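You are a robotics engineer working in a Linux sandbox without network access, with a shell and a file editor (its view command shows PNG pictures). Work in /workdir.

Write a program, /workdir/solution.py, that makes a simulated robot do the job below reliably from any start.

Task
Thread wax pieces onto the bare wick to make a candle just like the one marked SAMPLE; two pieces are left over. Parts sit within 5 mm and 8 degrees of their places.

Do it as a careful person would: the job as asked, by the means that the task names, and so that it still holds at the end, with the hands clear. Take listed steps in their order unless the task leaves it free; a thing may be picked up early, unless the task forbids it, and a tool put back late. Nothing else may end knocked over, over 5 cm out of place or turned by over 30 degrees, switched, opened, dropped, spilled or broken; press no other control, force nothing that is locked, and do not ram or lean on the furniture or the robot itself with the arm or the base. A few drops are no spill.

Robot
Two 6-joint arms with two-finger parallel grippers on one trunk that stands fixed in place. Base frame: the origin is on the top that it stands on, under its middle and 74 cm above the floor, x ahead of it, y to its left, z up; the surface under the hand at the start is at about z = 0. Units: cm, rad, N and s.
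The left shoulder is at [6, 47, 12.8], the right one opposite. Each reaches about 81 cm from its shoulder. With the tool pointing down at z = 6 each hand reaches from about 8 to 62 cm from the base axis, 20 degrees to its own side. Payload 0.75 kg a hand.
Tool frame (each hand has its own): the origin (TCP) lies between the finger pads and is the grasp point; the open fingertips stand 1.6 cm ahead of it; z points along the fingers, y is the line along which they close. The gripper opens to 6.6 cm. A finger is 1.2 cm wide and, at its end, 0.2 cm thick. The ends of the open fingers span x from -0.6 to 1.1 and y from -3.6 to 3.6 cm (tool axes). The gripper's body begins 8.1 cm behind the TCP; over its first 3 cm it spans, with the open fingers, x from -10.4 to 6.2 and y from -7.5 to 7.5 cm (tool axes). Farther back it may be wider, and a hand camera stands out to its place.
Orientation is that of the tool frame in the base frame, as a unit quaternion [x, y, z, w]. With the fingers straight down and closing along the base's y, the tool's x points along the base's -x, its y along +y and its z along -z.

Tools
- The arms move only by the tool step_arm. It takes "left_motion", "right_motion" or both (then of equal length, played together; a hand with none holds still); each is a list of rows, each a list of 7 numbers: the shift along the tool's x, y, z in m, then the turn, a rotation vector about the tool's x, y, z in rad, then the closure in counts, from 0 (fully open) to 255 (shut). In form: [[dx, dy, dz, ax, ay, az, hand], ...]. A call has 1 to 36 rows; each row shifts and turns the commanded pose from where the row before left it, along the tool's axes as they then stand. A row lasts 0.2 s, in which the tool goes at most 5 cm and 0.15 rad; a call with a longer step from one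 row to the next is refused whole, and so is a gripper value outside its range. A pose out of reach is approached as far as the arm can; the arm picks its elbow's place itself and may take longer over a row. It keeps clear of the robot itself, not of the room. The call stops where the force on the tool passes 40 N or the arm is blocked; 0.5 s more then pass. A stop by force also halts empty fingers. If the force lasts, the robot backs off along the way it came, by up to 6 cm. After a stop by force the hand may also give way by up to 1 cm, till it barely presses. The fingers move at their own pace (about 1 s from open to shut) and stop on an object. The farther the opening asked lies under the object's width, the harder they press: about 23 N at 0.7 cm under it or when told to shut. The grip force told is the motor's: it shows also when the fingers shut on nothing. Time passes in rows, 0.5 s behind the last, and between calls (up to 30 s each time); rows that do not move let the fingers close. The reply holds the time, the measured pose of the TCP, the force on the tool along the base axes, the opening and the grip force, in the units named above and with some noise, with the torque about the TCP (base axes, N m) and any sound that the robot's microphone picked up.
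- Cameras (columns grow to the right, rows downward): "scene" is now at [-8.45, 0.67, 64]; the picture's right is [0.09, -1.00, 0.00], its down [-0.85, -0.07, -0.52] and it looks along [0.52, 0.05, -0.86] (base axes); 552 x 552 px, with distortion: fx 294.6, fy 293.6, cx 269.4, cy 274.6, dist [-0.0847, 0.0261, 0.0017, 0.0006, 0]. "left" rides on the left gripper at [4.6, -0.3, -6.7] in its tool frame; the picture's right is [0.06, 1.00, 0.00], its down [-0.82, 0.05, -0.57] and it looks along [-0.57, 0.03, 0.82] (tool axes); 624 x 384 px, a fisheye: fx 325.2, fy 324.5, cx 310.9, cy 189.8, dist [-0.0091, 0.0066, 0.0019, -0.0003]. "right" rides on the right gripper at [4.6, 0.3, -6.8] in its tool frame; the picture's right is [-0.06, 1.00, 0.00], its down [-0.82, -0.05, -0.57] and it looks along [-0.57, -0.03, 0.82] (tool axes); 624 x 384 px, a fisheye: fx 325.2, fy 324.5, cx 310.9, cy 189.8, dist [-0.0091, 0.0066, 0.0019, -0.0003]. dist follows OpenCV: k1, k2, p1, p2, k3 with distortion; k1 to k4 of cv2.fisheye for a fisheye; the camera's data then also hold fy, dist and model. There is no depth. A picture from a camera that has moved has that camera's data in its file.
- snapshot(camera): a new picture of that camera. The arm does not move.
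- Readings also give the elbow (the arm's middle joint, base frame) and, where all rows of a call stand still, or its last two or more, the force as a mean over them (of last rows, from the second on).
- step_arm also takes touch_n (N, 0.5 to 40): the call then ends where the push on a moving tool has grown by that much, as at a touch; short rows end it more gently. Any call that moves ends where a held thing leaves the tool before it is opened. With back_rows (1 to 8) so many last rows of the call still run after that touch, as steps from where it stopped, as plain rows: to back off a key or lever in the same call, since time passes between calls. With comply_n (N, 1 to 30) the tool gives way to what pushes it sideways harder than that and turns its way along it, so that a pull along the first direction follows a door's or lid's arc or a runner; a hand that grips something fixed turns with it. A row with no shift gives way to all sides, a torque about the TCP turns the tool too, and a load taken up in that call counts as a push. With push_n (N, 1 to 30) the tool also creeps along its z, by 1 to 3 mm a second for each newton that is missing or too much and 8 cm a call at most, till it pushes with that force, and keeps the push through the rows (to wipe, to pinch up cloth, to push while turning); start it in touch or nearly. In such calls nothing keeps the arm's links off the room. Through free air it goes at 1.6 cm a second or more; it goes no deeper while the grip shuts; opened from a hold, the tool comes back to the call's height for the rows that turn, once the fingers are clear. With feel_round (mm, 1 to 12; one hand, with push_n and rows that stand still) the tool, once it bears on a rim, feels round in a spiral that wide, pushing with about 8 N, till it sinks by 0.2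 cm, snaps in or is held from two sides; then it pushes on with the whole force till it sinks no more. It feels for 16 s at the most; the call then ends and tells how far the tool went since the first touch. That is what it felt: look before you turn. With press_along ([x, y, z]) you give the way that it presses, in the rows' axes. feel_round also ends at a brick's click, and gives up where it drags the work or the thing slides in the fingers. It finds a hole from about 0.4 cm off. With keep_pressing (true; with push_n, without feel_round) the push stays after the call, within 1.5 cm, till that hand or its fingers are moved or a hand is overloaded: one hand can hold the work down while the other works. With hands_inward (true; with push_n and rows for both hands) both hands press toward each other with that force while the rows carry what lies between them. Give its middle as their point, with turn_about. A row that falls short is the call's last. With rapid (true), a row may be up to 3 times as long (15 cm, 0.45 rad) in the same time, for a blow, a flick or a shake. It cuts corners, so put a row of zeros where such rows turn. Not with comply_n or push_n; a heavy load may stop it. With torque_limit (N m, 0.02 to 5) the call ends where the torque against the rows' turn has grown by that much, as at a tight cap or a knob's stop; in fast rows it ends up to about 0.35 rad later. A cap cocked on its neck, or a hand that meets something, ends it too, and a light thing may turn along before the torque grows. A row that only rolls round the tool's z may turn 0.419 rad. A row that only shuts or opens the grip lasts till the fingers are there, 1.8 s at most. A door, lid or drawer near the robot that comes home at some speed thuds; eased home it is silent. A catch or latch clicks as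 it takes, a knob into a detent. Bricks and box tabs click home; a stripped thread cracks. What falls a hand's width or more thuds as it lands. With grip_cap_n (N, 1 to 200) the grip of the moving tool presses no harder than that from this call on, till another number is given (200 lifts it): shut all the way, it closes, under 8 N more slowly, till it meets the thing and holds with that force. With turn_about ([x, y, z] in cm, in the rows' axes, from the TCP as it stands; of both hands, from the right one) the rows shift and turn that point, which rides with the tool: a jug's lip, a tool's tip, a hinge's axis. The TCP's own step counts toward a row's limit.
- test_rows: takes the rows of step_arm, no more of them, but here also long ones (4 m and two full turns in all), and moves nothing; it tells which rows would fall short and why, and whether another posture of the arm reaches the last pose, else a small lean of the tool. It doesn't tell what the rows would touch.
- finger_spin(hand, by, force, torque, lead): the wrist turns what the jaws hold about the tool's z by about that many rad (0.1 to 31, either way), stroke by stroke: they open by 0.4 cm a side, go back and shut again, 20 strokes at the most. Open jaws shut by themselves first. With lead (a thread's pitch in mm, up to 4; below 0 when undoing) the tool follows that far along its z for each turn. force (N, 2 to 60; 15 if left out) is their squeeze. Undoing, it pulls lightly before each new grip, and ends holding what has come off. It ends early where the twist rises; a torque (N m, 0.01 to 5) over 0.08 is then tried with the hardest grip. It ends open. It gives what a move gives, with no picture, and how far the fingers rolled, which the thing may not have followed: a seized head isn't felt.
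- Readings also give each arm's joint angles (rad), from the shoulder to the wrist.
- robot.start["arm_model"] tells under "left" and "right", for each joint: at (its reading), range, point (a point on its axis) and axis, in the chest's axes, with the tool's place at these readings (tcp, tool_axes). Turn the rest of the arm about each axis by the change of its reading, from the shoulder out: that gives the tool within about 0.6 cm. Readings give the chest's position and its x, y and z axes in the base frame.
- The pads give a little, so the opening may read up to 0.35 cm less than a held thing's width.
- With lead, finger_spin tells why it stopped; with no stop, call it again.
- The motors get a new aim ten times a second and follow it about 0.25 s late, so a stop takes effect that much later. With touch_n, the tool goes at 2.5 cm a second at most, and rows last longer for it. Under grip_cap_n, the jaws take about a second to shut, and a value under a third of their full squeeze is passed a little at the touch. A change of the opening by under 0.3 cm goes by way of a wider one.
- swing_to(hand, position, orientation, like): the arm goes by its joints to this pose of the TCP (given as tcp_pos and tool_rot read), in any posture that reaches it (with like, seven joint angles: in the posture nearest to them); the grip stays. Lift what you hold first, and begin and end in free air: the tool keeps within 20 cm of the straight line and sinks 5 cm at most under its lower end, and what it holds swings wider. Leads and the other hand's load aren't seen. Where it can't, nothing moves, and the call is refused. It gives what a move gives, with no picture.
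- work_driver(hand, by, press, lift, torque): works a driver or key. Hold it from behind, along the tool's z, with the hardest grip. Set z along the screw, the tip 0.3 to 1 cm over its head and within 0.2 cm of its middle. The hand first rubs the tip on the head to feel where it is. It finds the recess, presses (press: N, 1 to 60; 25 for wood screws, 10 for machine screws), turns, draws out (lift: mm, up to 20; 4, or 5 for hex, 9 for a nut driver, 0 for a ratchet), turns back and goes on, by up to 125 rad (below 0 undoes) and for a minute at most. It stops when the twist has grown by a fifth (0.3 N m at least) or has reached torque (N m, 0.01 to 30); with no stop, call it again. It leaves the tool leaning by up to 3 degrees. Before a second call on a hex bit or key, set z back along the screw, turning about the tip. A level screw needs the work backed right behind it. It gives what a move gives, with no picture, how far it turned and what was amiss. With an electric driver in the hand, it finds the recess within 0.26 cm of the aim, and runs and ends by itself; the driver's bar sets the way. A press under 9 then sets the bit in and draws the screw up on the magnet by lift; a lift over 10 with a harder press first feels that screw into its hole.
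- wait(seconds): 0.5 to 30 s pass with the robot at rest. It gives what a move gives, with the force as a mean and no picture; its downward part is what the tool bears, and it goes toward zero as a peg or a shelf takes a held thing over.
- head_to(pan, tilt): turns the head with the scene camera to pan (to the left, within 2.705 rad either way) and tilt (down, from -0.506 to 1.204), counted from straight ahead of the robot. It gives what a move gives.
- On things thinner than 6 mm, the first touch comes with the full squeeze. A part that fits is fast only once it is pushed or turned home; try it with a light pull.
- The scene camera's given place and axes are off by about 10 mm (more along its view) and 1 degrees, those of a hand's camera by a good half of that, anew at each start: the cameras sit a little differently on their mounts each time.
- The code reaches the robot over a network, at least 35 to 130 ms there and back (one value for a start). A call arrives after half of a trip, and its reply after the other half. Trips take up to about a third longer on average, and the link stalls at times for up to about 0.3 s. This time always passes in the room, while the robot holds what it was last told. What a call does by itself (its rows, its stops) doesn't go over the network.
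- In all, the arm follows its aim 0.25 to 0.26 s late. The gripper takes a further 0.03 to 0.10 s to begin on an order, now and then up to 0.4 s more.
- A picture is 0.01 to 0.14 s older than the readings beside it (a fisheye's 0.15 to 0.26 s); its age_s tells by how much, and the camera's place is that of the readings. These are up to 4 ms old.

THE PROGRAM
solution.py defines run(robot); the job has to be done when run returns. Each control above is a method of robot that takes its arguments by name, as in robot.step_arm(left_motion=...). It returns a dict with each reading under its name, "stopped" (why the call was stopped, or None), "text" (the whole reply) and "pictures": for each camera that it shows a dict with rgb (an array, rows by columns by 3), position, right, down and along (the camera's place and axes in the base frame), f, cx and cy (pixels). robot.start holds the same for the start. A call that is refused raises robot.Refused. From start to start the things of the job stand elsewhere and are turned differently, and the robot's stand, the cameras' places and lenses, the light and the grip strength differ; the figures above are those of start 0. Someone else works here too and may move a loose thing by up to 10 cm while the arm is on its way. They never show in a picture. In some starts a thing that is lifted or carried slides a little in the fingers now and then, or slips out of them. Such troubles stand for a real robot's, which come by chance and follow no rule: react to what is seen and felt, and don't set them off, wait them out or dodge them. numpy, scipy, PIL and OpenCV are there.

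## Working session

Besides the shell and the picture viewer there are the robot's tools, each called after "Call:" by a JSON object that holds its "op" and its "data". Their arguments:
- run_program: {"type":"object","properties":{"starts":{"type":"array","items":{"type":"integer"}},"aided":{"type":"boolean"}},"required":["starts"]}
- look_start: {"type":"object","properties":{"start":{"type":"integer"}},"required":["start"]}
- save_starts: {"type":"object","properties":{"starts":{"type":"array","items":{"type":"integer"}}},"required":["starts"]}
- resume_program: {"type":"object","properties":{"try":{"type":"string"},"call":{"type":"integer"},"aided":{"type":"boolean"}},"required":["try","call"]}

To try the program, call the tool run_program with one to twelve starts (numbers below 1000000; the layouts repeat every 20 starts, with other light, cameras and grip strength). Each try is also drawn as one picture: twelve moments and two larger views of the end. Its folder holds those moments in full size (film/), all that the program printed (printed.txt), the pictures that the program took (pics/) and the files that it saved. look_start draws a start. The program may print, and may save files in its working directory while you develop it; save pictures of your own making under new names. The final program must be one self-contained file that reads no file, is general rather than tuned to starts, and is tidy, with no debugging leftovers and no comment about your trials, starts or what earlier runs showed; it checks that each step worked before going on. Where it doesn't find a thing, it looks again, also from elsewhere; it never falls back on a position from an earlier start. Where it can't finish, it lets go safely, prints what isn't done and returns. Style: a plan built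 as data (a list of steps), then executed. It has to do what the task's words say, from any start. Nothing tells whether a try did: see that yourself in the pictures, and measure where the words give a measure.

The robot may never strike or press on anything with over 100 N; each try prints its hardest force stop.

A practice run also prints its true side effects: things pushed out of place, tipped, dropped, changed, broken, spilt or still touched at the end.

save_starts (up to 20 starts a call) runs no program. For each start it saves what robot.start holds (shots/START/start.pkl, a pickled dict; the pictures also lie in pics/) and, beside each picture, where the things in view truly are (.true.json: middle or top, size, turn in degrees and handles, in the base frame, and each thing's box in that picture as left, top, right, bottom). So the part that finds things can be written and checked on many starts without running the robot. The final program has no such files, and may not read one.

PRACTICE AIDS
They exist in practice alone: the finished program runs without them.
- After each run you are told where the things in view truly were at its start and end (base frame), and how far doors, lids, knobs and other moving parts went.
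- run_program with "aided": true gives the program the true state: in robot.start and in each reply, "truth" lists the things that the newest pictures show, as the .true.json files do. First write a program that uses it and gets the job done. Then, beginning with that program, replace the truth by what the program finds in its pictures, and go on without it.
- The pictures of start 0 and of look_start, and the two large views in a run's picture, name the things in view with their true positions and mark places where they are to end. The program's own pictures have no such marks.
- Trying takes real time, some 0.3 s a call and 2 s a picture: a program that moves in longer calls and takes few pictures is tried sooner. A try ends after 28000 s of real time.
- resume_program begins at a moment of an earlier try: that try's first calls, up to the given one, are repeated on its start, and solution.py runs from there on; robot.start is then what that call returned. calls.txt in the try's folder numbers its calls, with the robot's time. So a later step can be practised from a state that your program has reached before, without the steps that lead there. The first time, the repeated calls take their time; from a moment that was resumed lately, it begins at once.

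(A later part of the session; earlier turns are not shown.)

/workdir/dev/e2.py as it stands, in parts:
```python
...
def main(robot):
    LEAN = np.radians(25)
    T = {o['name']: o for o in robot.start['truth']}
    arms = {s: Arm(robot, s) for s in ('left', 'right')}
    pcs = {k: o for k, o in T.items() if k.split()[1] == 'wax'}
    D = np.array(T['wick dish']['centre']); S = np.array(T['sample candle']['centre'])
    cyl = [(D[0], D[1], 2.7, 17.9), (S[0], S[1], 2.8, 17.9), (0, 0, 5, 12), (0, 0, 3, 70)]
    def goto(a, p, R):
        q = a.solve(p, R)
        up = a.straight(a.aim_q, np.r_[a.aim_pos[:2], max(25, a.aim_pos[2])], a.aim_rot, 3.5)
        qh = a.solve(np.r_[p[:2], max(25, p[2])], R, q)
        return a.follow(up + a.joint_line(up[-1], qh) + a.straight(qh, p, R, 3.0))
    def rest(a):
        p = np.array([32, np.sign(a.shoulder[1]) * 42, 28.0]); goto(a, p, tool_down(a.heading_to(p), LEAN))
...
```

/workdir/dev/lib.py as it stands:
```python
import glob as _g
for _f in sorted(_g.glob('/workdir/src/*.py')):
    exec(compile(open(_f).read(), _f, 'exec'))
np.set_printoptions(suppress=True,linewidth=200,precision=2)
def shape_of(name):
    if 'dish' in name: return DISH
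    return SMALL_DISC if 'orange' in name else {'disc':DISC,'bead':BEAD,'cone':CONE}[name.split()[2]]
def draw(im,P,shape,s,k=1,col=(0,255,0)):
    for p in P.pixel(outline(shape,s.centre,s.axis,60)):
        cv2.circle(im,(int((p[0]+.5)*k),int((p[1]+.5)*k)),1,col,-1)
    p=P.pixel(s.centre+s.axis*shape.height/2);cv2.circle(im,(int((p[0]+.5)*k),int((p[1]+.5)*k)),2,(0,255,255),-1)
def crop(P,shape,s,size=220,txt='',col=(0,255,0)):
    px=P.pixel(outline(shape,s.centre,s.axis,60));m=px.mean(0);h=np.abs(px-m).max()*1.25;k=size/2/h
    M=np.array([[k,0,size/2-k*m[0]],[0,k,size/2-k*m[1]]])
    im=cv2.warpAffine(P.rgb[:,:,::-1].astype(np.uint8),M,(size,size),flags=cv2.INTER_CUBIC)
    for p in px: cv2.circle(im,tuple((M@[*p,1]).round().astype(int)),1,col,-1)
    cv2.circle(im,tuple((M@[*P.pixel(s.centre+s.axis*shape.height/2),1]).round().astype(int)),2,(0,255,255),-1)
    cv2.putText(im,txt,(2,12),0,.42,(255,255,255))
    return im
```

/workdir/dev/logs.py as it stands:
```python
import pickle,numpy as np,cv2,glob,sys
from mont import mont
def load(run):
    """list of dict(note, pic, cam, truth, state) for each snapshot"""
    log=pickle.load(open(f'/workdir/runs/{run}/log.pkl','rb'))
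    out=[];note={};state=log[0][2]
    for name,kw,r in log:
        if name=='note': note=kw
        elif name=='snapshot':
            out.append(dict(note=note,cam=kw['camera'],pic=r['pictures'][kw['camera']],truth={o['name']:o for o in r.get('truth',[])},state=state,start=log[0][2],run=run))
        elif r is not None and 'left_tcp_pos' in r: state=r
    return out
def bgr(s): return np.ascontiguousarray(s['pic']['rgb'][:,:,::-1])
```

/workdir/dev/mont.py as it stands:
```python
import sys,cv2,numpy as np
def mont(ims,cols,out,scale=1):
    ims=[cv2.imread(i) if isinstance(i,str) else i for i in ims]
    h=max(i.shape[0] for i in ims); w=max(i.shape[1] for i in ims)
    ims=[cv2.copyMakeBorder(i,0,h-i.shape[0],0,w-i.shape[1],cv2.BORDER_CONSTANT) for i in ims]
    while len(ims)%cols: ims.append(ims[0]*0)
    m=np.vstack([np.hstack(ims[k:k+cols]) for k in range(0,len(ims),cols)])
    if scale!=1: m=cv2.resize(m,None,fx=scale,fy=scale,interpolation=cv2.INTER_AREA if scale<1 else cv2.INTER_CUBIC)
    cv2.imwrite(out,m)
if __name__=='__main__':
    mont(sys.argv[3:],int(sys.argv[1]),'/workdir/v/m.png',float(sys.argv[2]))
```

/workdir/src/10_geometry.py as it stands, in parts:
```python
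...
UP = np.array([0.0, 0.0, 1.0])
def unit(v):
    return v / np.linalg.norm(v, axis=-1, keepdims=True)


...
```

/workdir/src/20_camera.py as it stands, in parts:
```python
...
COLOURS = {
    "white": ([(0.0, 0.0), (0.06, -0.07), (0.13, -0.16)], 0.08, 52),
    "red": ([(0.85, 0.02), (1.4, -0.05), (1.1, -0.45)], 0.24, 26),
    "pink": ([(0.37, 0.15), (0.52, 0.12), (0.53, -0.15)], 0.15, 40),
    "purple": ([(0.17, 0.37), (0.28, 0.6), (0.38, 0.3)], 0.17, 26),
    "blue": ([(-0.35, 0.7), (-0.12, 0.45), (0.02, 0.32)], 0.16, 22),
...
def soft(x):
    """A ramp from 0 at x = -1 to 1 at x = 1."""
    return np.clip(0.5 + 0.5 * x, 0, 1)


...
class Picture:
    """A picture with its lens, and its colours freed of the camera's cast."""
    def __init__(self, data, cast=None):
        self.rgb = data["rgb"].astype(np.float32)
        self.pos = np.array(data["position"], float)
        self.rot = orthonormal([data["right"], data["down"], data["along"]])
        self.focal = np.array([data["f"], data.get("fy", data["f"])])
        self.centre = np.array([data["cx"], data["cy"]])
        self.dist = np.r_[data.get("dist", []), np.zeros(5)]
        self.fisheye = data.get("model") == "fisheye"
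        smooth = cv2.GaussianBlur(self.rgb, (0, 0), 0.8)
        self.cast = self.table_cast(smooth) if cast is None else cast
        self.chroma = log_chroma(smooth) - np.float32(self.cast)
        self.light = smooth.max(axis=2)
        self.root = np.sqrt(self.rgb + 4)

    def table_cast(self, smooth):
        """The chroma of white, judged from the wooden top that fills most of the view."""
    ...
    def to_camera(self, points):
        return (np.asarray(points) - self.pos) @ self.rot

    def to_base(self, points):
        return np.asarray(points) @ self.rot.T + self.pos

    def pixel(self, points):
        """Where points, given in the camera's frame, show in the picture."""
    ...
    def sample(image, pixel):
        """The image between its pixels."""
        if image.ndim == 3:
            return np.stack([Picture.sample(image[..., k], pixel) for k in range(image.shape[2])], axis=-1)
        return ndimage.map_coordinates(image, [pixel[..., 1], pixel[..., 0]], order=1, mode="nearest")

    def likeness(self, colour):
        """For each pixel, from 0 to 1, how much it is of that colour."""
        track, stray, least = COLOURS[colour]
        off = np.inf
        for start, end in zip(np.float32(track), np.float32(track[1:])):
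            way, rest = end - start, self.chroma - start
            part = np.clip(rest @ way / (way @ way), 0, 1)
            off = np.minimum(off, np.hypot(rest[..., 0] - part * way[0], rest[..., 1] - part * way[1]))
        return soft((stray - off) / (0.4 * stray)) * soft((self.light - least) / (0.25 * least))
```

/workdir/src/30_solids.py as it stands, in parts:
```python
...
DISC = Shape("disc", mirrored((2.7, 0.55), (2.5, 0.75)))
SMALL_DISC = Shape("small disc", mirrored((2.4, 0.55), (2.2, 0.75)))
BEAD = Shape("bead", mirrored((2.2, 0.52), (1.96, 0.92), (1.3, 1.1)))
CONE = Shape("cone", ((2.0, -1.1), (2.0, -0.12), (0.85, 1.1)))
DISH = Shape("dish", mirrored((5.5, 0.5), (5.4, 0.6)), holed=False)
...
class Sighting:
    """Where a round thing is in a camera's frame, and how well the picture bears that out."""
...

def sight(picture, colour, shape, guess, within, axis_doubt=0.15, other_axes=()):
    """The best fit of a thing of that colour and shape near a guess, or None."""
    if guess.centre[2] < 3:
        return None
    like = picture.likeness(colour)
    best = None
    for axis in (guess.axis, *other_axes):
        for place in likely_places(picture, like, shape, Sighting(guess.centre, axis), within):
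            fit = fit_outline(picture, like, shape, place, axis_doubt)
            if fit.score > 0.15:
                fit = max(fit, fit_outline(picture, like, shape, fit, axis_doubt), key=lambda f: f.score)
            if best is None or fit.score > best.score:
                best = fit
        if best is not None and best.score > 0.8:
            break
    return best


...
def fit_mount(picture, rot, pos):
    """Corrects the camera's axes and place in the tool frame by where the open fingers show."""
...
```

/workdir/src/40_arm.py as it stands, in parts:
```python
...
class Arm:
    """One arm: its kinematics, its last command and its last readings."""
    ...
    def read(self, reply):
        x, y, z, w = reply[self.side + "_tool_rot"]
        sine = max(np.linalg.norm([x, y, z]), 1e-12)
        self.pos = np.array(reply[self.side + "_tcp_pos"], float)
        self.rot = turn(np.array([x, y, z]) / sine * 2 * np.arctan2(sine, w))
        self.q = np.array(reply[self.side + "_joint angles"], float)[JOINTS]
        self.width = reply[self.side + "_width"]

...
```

View /workdir/v/m.png

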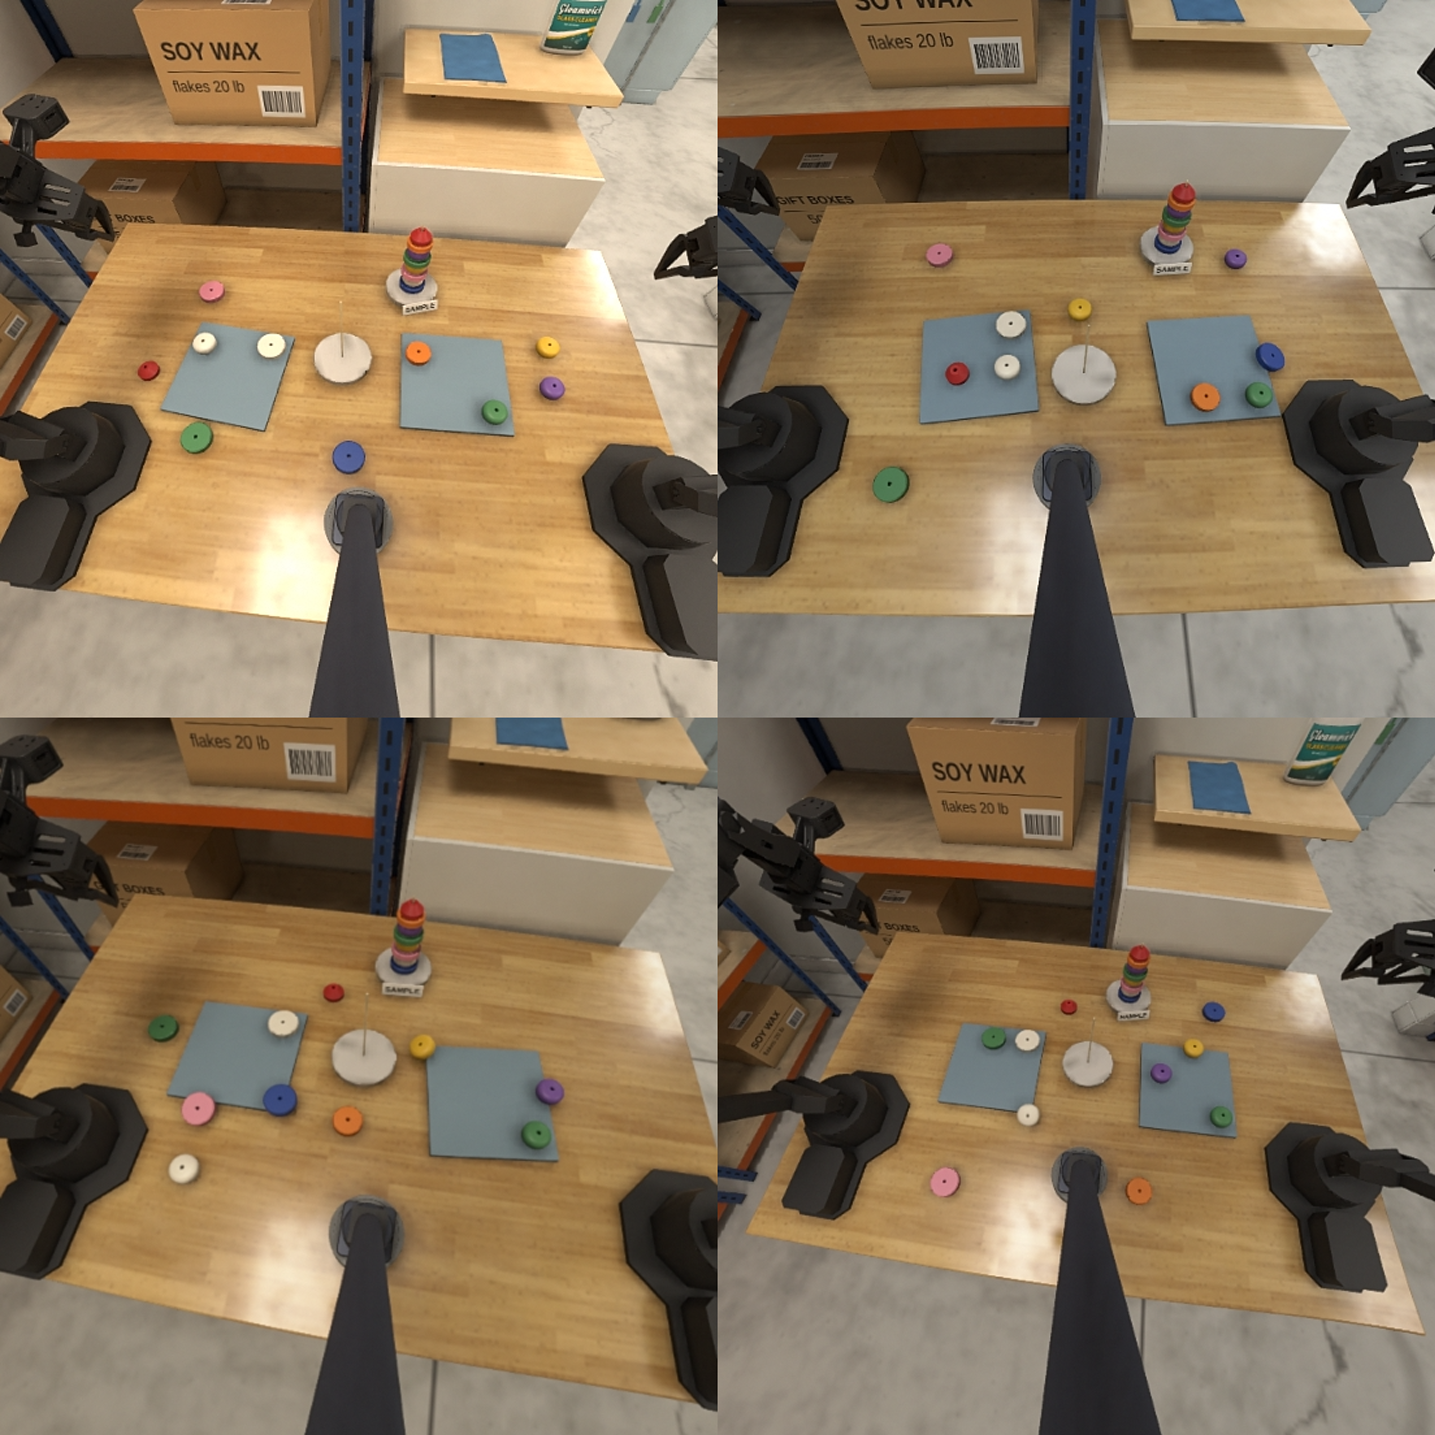

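View /workdir/v/m2.png

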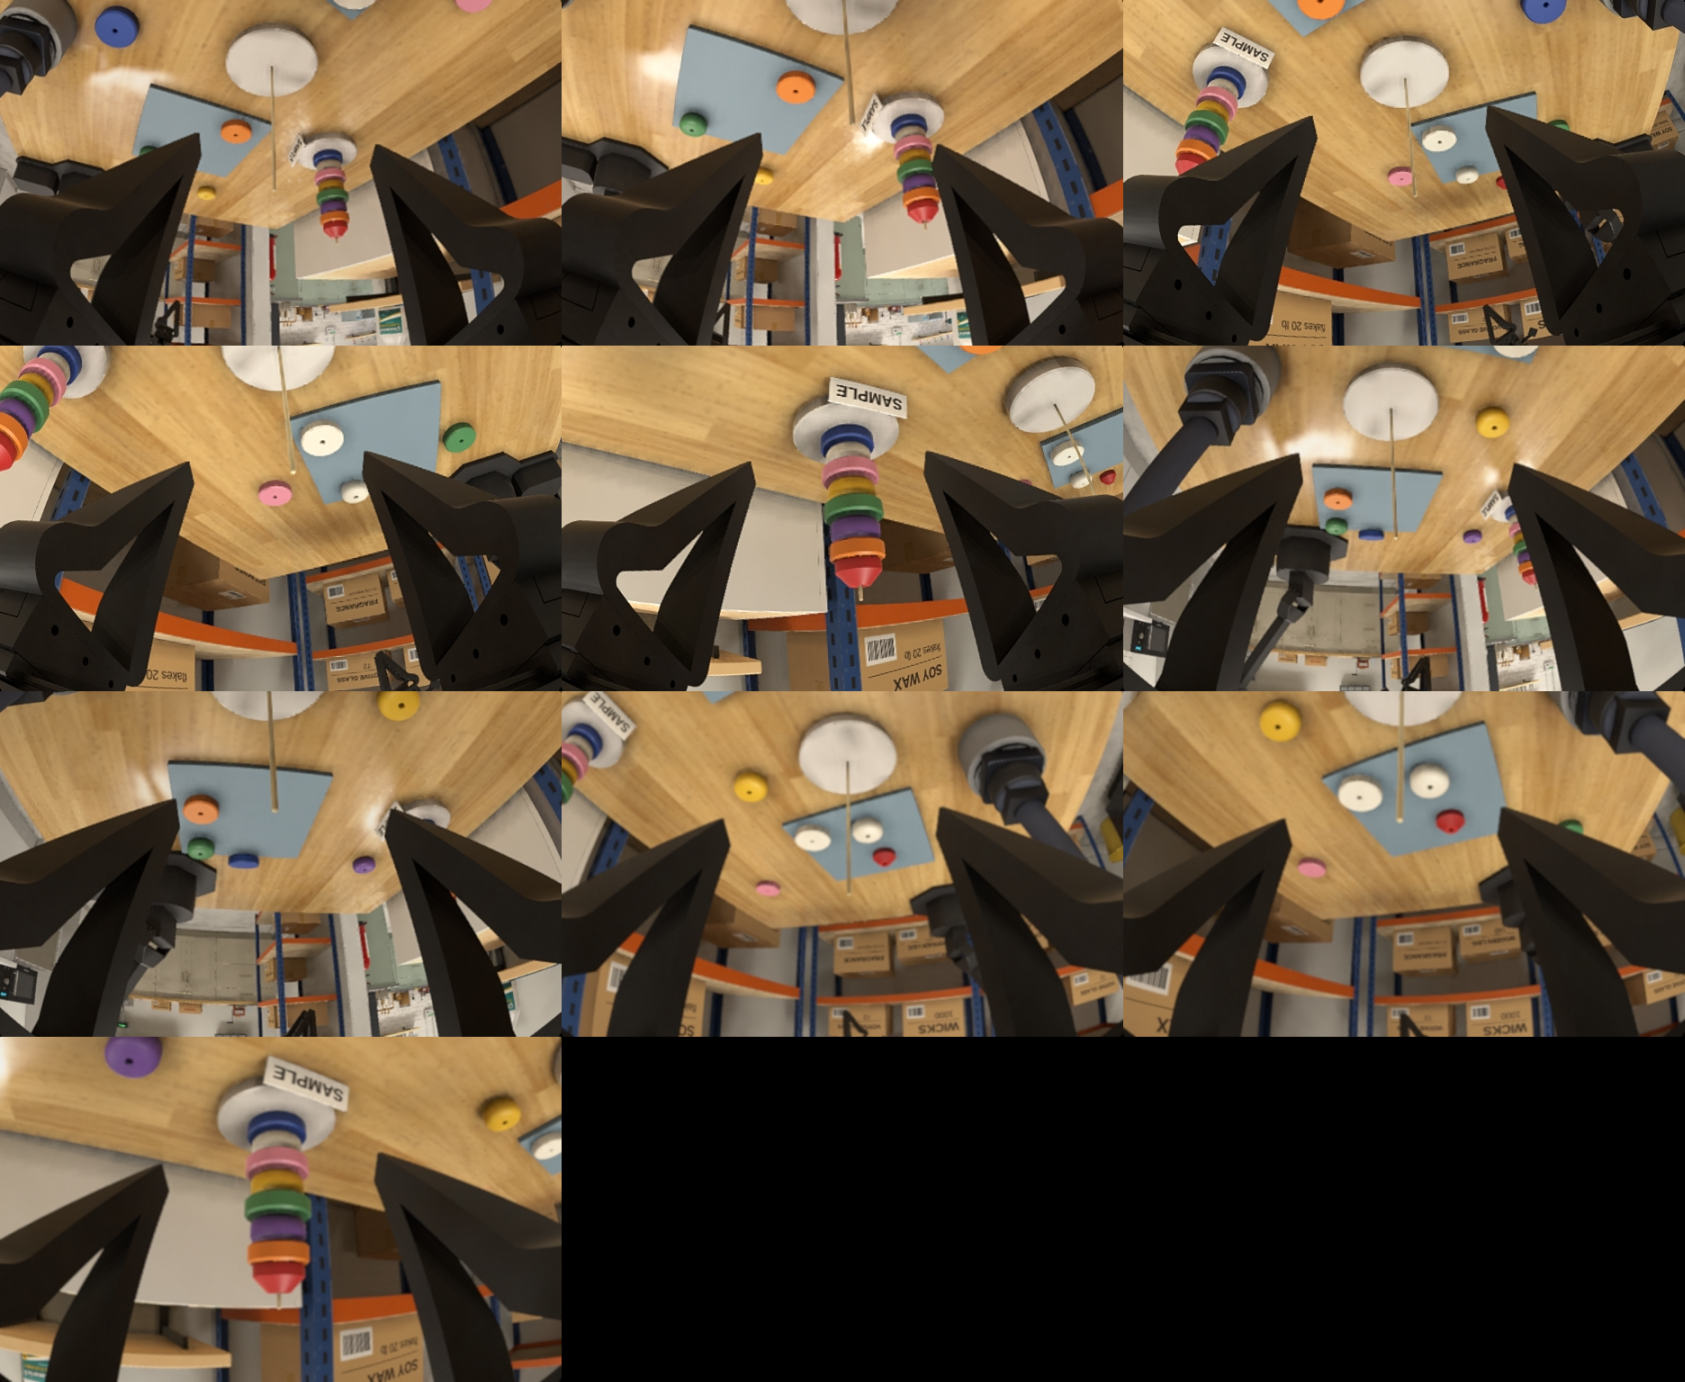

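```bash
cd /workdir/dev && cat >> lib.py <<'E'
_M={}
def mount_of(start,side):
    key=(id(start),side)
    if key not in _M:
        class R: pass
        R.start=start
        a=Arm(R,side);P=Picture(start['pictures'][side])
        Rn=a.rot_at.T@P.rot;tn=a.rot_at.T@(P.pos-a.tcp_at)
        _M[key]=(Rn,tn,*fit_mount(P,Rn,tn)[:2],P.cast)
    return _M[key]
def hand_picture(s):
    Rn,tn,Rm,tm,cast=mount_of(s['start'],s['cam'])
    P=Picture(s['pic'],cast);Rt=P.rot@Rn.T;pt=P.pos-Rt@tn
    P.rot=Rt@Rm;P.pos=pt+Rt@tm;P.tool=(Rt,pt)
    return P
E
cat > t8.py <<'E'
from logs import *; from lib import *
ims=[];cr=[]
for r in ('005_start0','005_start2','005_start8','005_start12'):
    L=load(r)
    for s in L:
        if s['note']['what'] not in('wick',): continue
        P=hand_picture(s);D=np.array(L[0]['truth']['wick dish']['centre']);D[2]=.6
        g=Sighting(P.to_camera(D),UP@P.rot)
        f=sight(P,'white',DISH,g,3,0.05)
        if f is not None and f.score>.6:
            print(r,s['cam'],'%.2f %.2f'%(f.support,f.fill),P.to_base(f.centre)-D,P.rot@f.axis);g=f
            cr.append(crop(P,DISH,f,200))
        side=unit(np.cross(g.axis,g.centre))
        h=np.arange(19,0,-.04);o=np.arange(-1.6,1.6,.04)
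        st=P.sample(P.rgb,P.pixel(g.centre+h[:,None,None]*g.axis+o[None,:,None]*side))
        ims.append(cv2.resize(st[:,:,::-1].clip(0,255).astype(np.uint8),None,fx=1.3,fy=1.3))
mont([np.hstack(ims),np.hstack(cr)],1,'/workdir/v/m.png')
E
python3 t8.py
```

```text
005_start0 left 0.94 0.98 [-1.1   0.33  0.06] [0.04 0.03 1.  ]
005_start0 right 0.93 0.98 [0.91 1.26 1.13] [-0.05 -0.04  1.  ]
005_start2 left 0.95 0.98 [-1.    0.07  0.  ] [0.04 0.05 1.  ]
005_start2 right 0.89 0.99 [-0.73 -0.05  0.44] [ 0.01 -0.03  1.  ]
005_start8 left 0.92 0.98 [ 0.35  0.14 -0.14] [-0.04  0.01  1.  ]
005_start8 right 0.85 0.99 [0.63 0.3  0.68] [-0.01 -0.03  1.  ]
005_start12 left 0.89 0.98 [-1.02 -1.23  0.62] [0.02 0.07 1.  ]
005_start12 right 0.91 0.99 [0.08 0.42 0.54] [-0.07 -0.01  1.  ]
```

View /workdir/v/m.png

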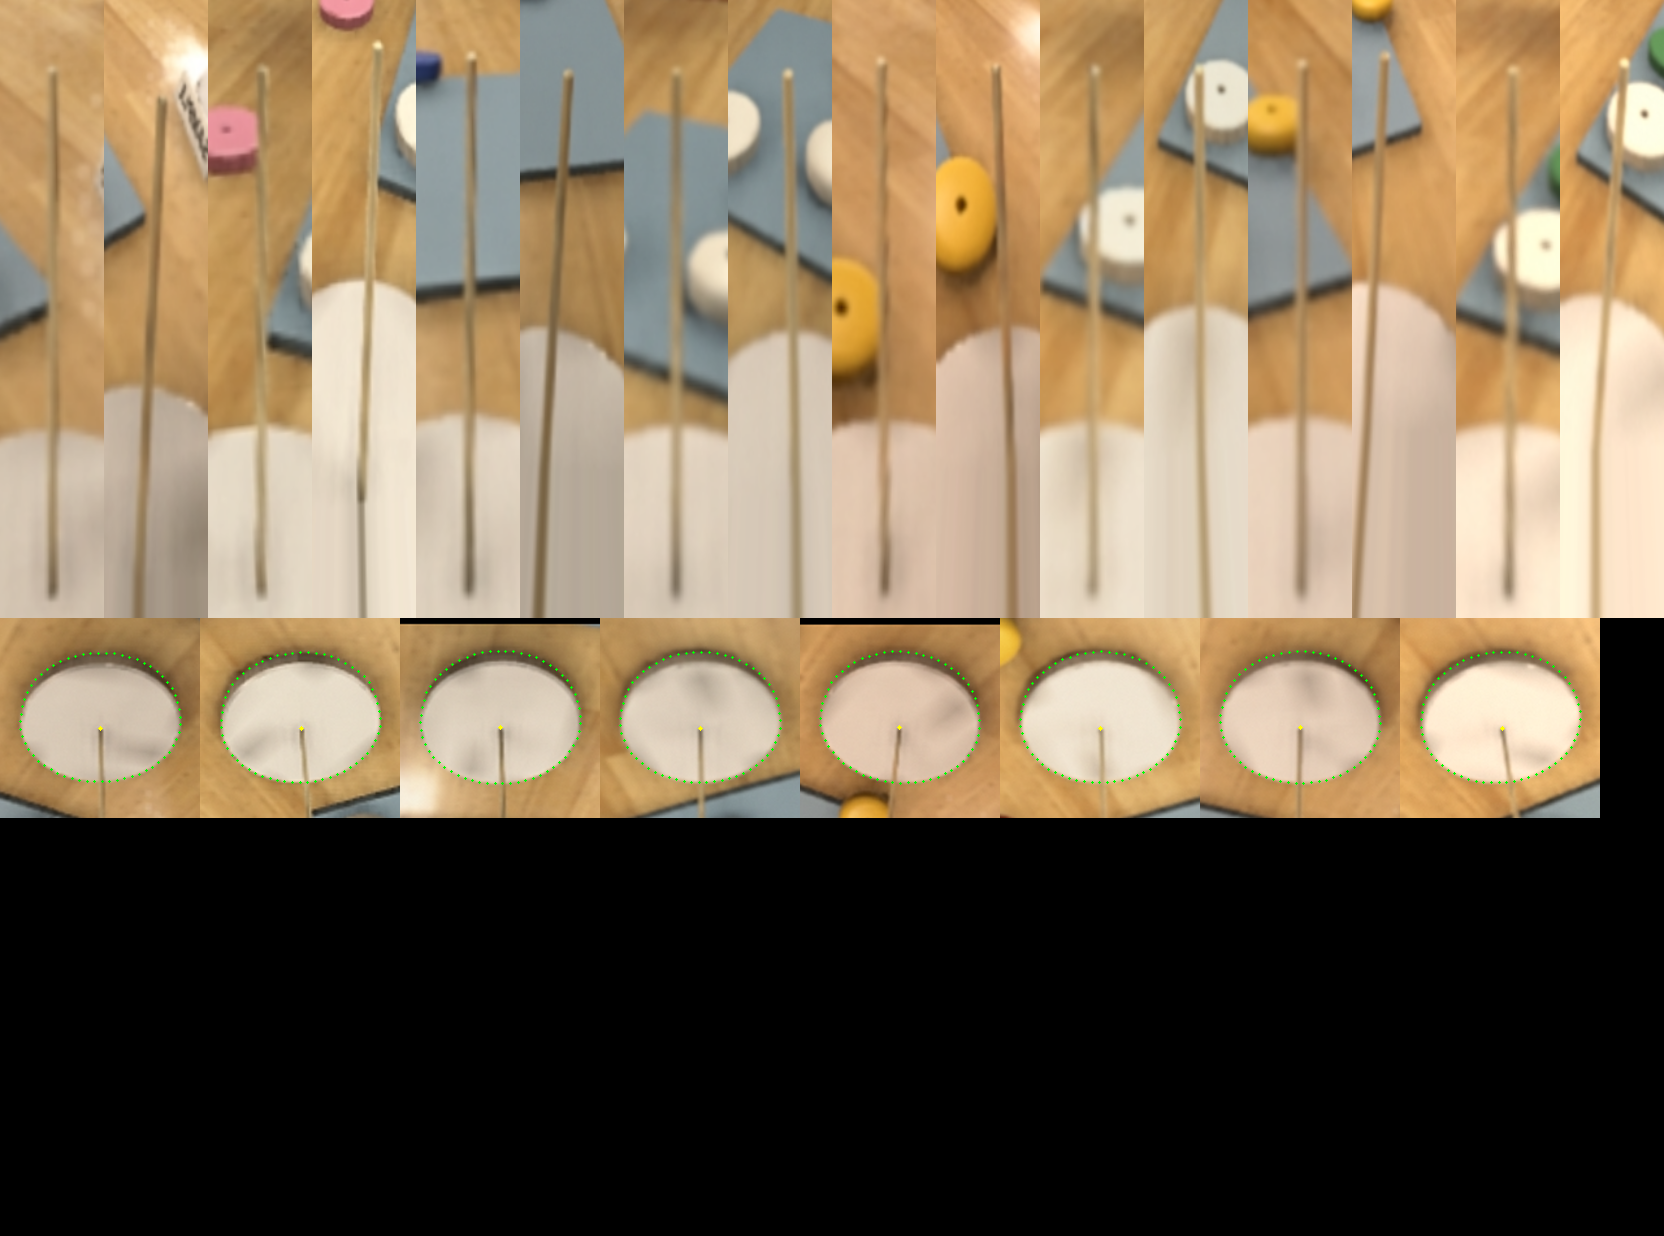

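```bash
cd /workdir && python3 - <<'E'
import re
p='src/20_camera.py';s=open(p).read()
s=s.replace('''        self.root = np.sqrt(self.rgb + 4)
''','''        self.root = np.sqrt(self.rgb + 4)
        self.known = {}
''')
i=s.index('    def likeness(')
s=s[:i]+'''    def likeness(self, *colours):
        """For each pixel, from 0 to 1, how much it is of one of these colours."""
        for colour in set(colours) - set(self.known):
            track, stray, least = COLOURS[colour]
            off = np.inf
            for start, end in zip(np.float32(track), np.float32(track[1:])):
                way, rest = end - start, self.chroma - start
                part = np.clip(rest @ way / (way @ way), 0, 1)
                off = np.minimum(off, np.hypot(rest[..., 0] - part * way[0], rest[..., 1] - part * way[1]))
            self.known[colour] = soft((stray - off) / (0.4 * stray)) * soft((self.light - least) / (0.25 * least))
        return np.max([self.known[colour] for colour in colours], axis=0)
'''
open(p,'w').write(s)
p='src/30_solids.py';s=open(p).read()
s=s.replace('''def sight(picture, colour, shape, guess, within, axis_doubt=0.15, other_axes=()):
    """The best fit of a thing of that colour and shape near a guess, or None."""
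    if guess.centre[2] < 3:
        return None
    like = picture.likeness(colour)
    best = None
''','''def sight(picture, like, shape, guess, within, axis_doubt=0.15, other_axes=()):
    """The best fit of a thing of that likeness and shape near a guess; its score is 0 where there is none."""
    best = Sighting(guess.centre, guess.axis)
    if guess.centre[2] < 3:
        return best
''').replace('''            if best is None or fit.score > best.score:
                best = fit
        if best is not None and best.score > 0.8:''','''            if fit.score > best.score:
                best = fit
        if best.score > 0.8:''')
open(p,'w').write(s)
E
cat > src/35_candle.py <<'E'


# ------------------------------------------------------------------ the candle's parts

@dataclass(frozen=True)
class Piece:
    colour: str
    shape: Shape

    def __str__(self):
        return f"{self.colour} {self.shape.name}"


PIECES = [Piece(colour, shape) for shape, colours in (
    (DISC, "blue pink green white"), (SMALL_DISC, "orange"), (BEAD, "white yellow purple green"), (CONE, "red"))
    for colour in colours.split()]
WAX_COLOURS = sorted({piece.colour for piece in PIECES})
WICK_TOP = 17.3    # over the middle of its dish
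BOARD_HEIGHT = 0.9


def height_of(layers):
    """How far the top of a stack is over the middle of its dish."""
    return DISH.height / 2 + sum(piece.shape.height for piece in layers)


def ridges(picture, foot, axis, heights, offsets):
    """On a grid along and across an axis, how much a strand as thick as the wick stands out there."""
    side = unit(np.cross(axis, foot))
    step = offsets[1] - offsets[0]
    core, flank = int(round(0.12 / step)), int(round(0.28 / step))
    wide = offsets[0] + step * np.arange(-flank, len(offsets) + flank)
    pixels = picture.pixel(foot + heights[:, None, None] * axis + wide[:, None] * side)
    strip = ndimage.gaussian_filter1d(picture.sample(picture.root, pixels), 1.2, axis=0)
    shade = unit(strip.mean(axis=1, keepdims=True))
    strip = strip - 0.6 * shade * np.sum(strip * shade, axis=2, keepdims=True)
    left, way = strip[:, :len(offsets)], strip[:, 2 * flank:] - strip[:, :len(offsets)]
    size = np.sum(way ** 2, axis=2) + 1e-3
    response = 0
    for k in range(flank - core, flank + core + 1):
        rest = strip[:, k:k + len(offsets)] - left
        part = np.clip(np.sum(rest * way, axis=2) / size, 0, 1)
        response = response + np.tanh(np.linalg.norm(rest - part[..., None] * way, axis=2) / 0.35) / (2 * core + 1)
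    return response * picture.shows(pixels[:, flank:-flank]), side


def find_wick(picture, foot, axis, low, high, within, slant=0.08):
    """The wick between two heights over a guessed foot, in the camera's frame.

    Gives the normal of the plane through camera and wick, and how plainly the wick stands out."""
    heights, offsets = np.arange(low, high, 0.1), np.arange(-within, within, 0.03)
    response, side = ridges(picture, foot, axis, heights, offsets)
    shown = response.any(axis=1)
    if shown.sum() < 8:
        return side, 0.0
    heights, response = heights[shown], response[shown]
    middle, rows = heights.mean(), np.arange(len(heights))[:, None]
    slopes = np.linspace(-slant, slant, 41)
    sums = np.array([ndimage.map_coordinates(
        response, np.broadcast_arrays(rows, np.arange(len(offsets)) + slope * (heights[:, None] - middle) / 0.03),
        order=1).mean(axis=0) for slope in slopes])
    merit = sums - 0.02 * (slopes[:, None] / slant) ** 2 - 0.05 * (offsets / within) ** 2
    best_slope, best = np.unravel_index(np.argmax(merit), merit.shape)
    near = np.abs(offsets - offsets[best]) < 0.2
    weight = np.maximum(sums[best_slope] - 0.6 * sums[best_slope, best], 0) * near + 1e-9 * near
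    point = foot + middle * axis + side * (weight @ offsets / weight.sum())
    normal = unit(np.cross(axis + slopes[best_slope] * side, point))
    return normal, float(sums[best_slope, best] - np.median(sums[best_slope]))


def band_profile(picture, piece, foot, axis, heights):
    """For a piece with its middle at each height on an axis, how well the picture shows its side there."""
    side = unit(np.cross(axis, foot))
    front = np.cross(axis, side)
    shape, like = piece.shape, picture.likeness(piece.colour)
    levels = [z for r, z in shape.rings if r == shape.radius]
    levels = np.linspace(min(levels), max(levels), 5)
    middles = foot + (heights[:, None] + levels)[..., None, None] * axis

    def mean_at(radius, angles):
        ring = radius * (np.outer(np.cos(angles), front) + np.outer(np.sin(angles), side))
        return picture.sample(like, picture.pixel(middles + ring)).mean(axis=(1, 2))

    flanks = np.radians([-90, 90])
    return mean_at(shape.radius, np.radians(np.linspace(-60, 60, 9))) * (
        0.7 + 0.3 * mean_at(shape.radius - 0.2, flanks) - 0.3 * mean_at(shape.radius + 0.25, flanks))


def read_stack(picture, dish):
    """The pieces on a dish from the bottom up, and how well the worst of them shows."""
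    step, side = 0.1, unit(np.cross(dish.axis, dish.centre))
    heights = np.arange(0, WICK_TOP + 2, step)
    best = (0.0, [], 0.0)
    for slant in np.linspace(-0.04, 0.04, 5):
        axis = unit(dish.axis + slant * side)
        profiles = {piece: band_profile(picture, piece, dish.centre, axis, heights) for piece in PIECES}
        stacks = {int(round(height_of([]) / step)) + slip: (0.0, [], 1.0) for slip in (-2, 0, 2)}
        for level in range(int(WICK_TOP / step) - 10):
            if level not in stacks:
                continue
            total, layers, worst = stacks[level]
            for piece in set(PIECES) - set(layers):
                rise = int(round(piece.shape.height / step))
                shows = profiles[piece][level + rise // 2]
                for slip in (-1, 0, 1):
                    stack = (total + shows - 0.2 - 0.03 * abs(slip), layers + [piece], min(worst, shows))
                    if stack[0] > stacks.get(level + rise + slip, (-np.inf,))[0]:
                        stacks[level + rise + slip] = stack
        best = max(best, *stacks.values(), key=lambda stack: stack[0])
    return best[1], float(best[2])
E
cd dev && sed -i "s/sight(P,'white',/sight(P,P.likeness('white'),/" t8.py && cat > t9.py <<'E'
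from logs import *; from lib import *
import time
ims=[]
for r in ('005_start0','005_start2','005_start8','005_start12'):
    L=load(r)
    for s in L:
        if s['note']['what']=='sample':
            P=hand_picture(s);D=np.array(L[0]['truth']['sample candle']['centre']);D[2]=.6
            t=time.time();f=sight(P,P.likeness('white','blue'),DISH,Sighting(P.to_camera(D),UP@P.rot),3,0.05)
            l,w=read_stack(P,f);print('%.2f %.2f'%(f.support,f.fill),P.rot@f.axis,[str(x) for x in l],'%.2f %.1fs'%(w,time.time()-t))
        if s['note']['what'] not in('wick',): continue
        P=hand_picture(s);D=np.array(L[0]['truth']['wick dish']['centre']);D[2]=.6
        g=Sighting(P.to_camera(D),UP@P.rot)
        f=sight(P,P.likeness('white'),DISH,g,3,0.05)
        if f.score>.6: g=f
        side=unit(np.cross(g.axis,g.centre))
        h=np.arange(19,9,-.03);o=np.arange(-1.6,1.6,.03)
        st=P.sample(P.rgb,P.pixel(g.centre+h[:,None,None]*g.axis+o[None,:,None]*side))[:,:,::-1].clip(0,255).astype(np.uint8).copy()
        rs=np.repeat((ridges(P,g.centre,g.axis,h,o)[0]*255).astype(np.uint8)[:,:,None],3,2)
        out=[]
        for lo,hi in((9,15),(13.5,16),(18,21)):
            n,q=find_wick(P,g.centre,g.axis,lo,hi,1.6)
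            e=-(n@(g.centre+17.3*g.axis))/(n@side);out.append('%.2f q%.2f'%(e,q))
            if lo<18:cv2.circle(st,(int((e+1.6)/.03),int((19-17.3)/.03)+(lo>9)*8),2,(0,0,255),-1)
        print(r,out)
        ims.append(np.vstack([st,rs]))
mont([np.hstack(ims)],1,'/workdir/v/m.png')
E
python3 t9.py
```

```text
005_start0 ['0.08 q0.57', '-0.01 q0.78', '-0.59 q0.28']
005_start0 ['0.24 q0.69', '0.20 q0.52', '0.49 q0.16']
005_start0 ['0.06 q0.46', '0.07 q0.68', '-0.51 q0.13']
005_start0 ['0.39 q0.68', '0.32 q0.58', '-1.36 q0.17']
0.31 0.91 [0.02 0.01 1.  ] ['white disc', 'blue disc', 'white bead', 'pink disc', 'green bead', 'purple bead', 'orange small disc', 'red cone'] 0.34 0.3s
005_start2 ['0.08 q0.89', '0.06 q0.94', '-0.97 q0.29']
005_start2 ['-0.13 q0.75', '-0.19 q0.90', '-0.32 q0.18']
005_start2 ['-0.01 q0.87', '0.00 q0.83', '-0.85 q0.16']
005_start2 ['0.25 q0.70', '0.26 q0.67', '-0.62 q0.11']
0.52 0.91 [-0.01  0.06  1.  ] ['white disc', 'white bead', 'pink disc', 'yellow bead', 'green disc', 'purple bead', 'orange small disc', 'red cone', 'blue disc'] 0.21 0.3s
005_start8 ['-0.14 q0.71', '-0.08 q0.77', '0.33 q0.12']
005_start8 ['0.23 q0.57', '0.22 q0.75', '-0.66 q0.09']
005_start8 ['0.04 q0.72', '0.05 q0.78', '-0.62 q0.23']
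005_start8 ['0.10 q0.75', '0.09 q0.60', '0.59 q0.16']Traceback (most recent call last):
  File "/workdir/dev/t9.py", line 8, in <module>
    P=hand_picture(s);D=np.array(L[0]['truth']['sample candle']['centre']);D[2]=.6
                                 ~~~~~~~~~~~~~^^^^^^^^^^^^^^^^^
KeyError: 'sample candle'
```

```bash
cd /workdir/dev && cat >> logs.py <<'E'
import json
def truth_of(start,cam='scene'):
    T={}
    for f in glob.glob(f'/workdir/shots/{start}/pics/*.true.json'):
        d=json.load(open(f))
        for o in (d if isinstance(d,list) else d.get('things',d.get('truth',[]))): T[o['name']]=o
    return T
E
cat > t10.py <<'E'
from logs import *; from lib import *
ims=[]
for r in ('005_start0','005_start2','005_start8','005_start12'):
    L=load(r);T={}
    for s in L: T.update(s['truth'])
    for s in L:
        if s['note']['what']=='sample':
            P=hand_picture(s);D=np.array(T['sample candle']['centre']) if 'sample candle' in T else np.array(truth_of(int(r[9:])+20)['sample candle']['centre']);D[2]=.6
            like=P.likeness('white')
            f=sight(P,like,DISH,Sighting(P.to_camera(D),UP@P.rot),3,0.05)
            print(f.support,f.fill,P.to_base(f.centre)-D)
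            im=bgr(s);draw(im,P,DISH,f);ims+=[im[:300,190:450],np.repeat((like*255).astype(np.uint8)[:300,190:450,None],3,2)]
mont(ims,4,'/workdir/v/m.png',1.5)
E
python3 t10.py
```

```text
0.3020833333333333 0.7706239223480225 [-1.28  0.01  1.65]
0.5208333333333334 0.7809906601905823 [-1.9  -0.68  1.81]
0.53125 0.7625454664230347 [-1.13 -0.93  1.41]
0.2604166666666667 0.765933632850647 [-1.01 -0.16  0.37]
```

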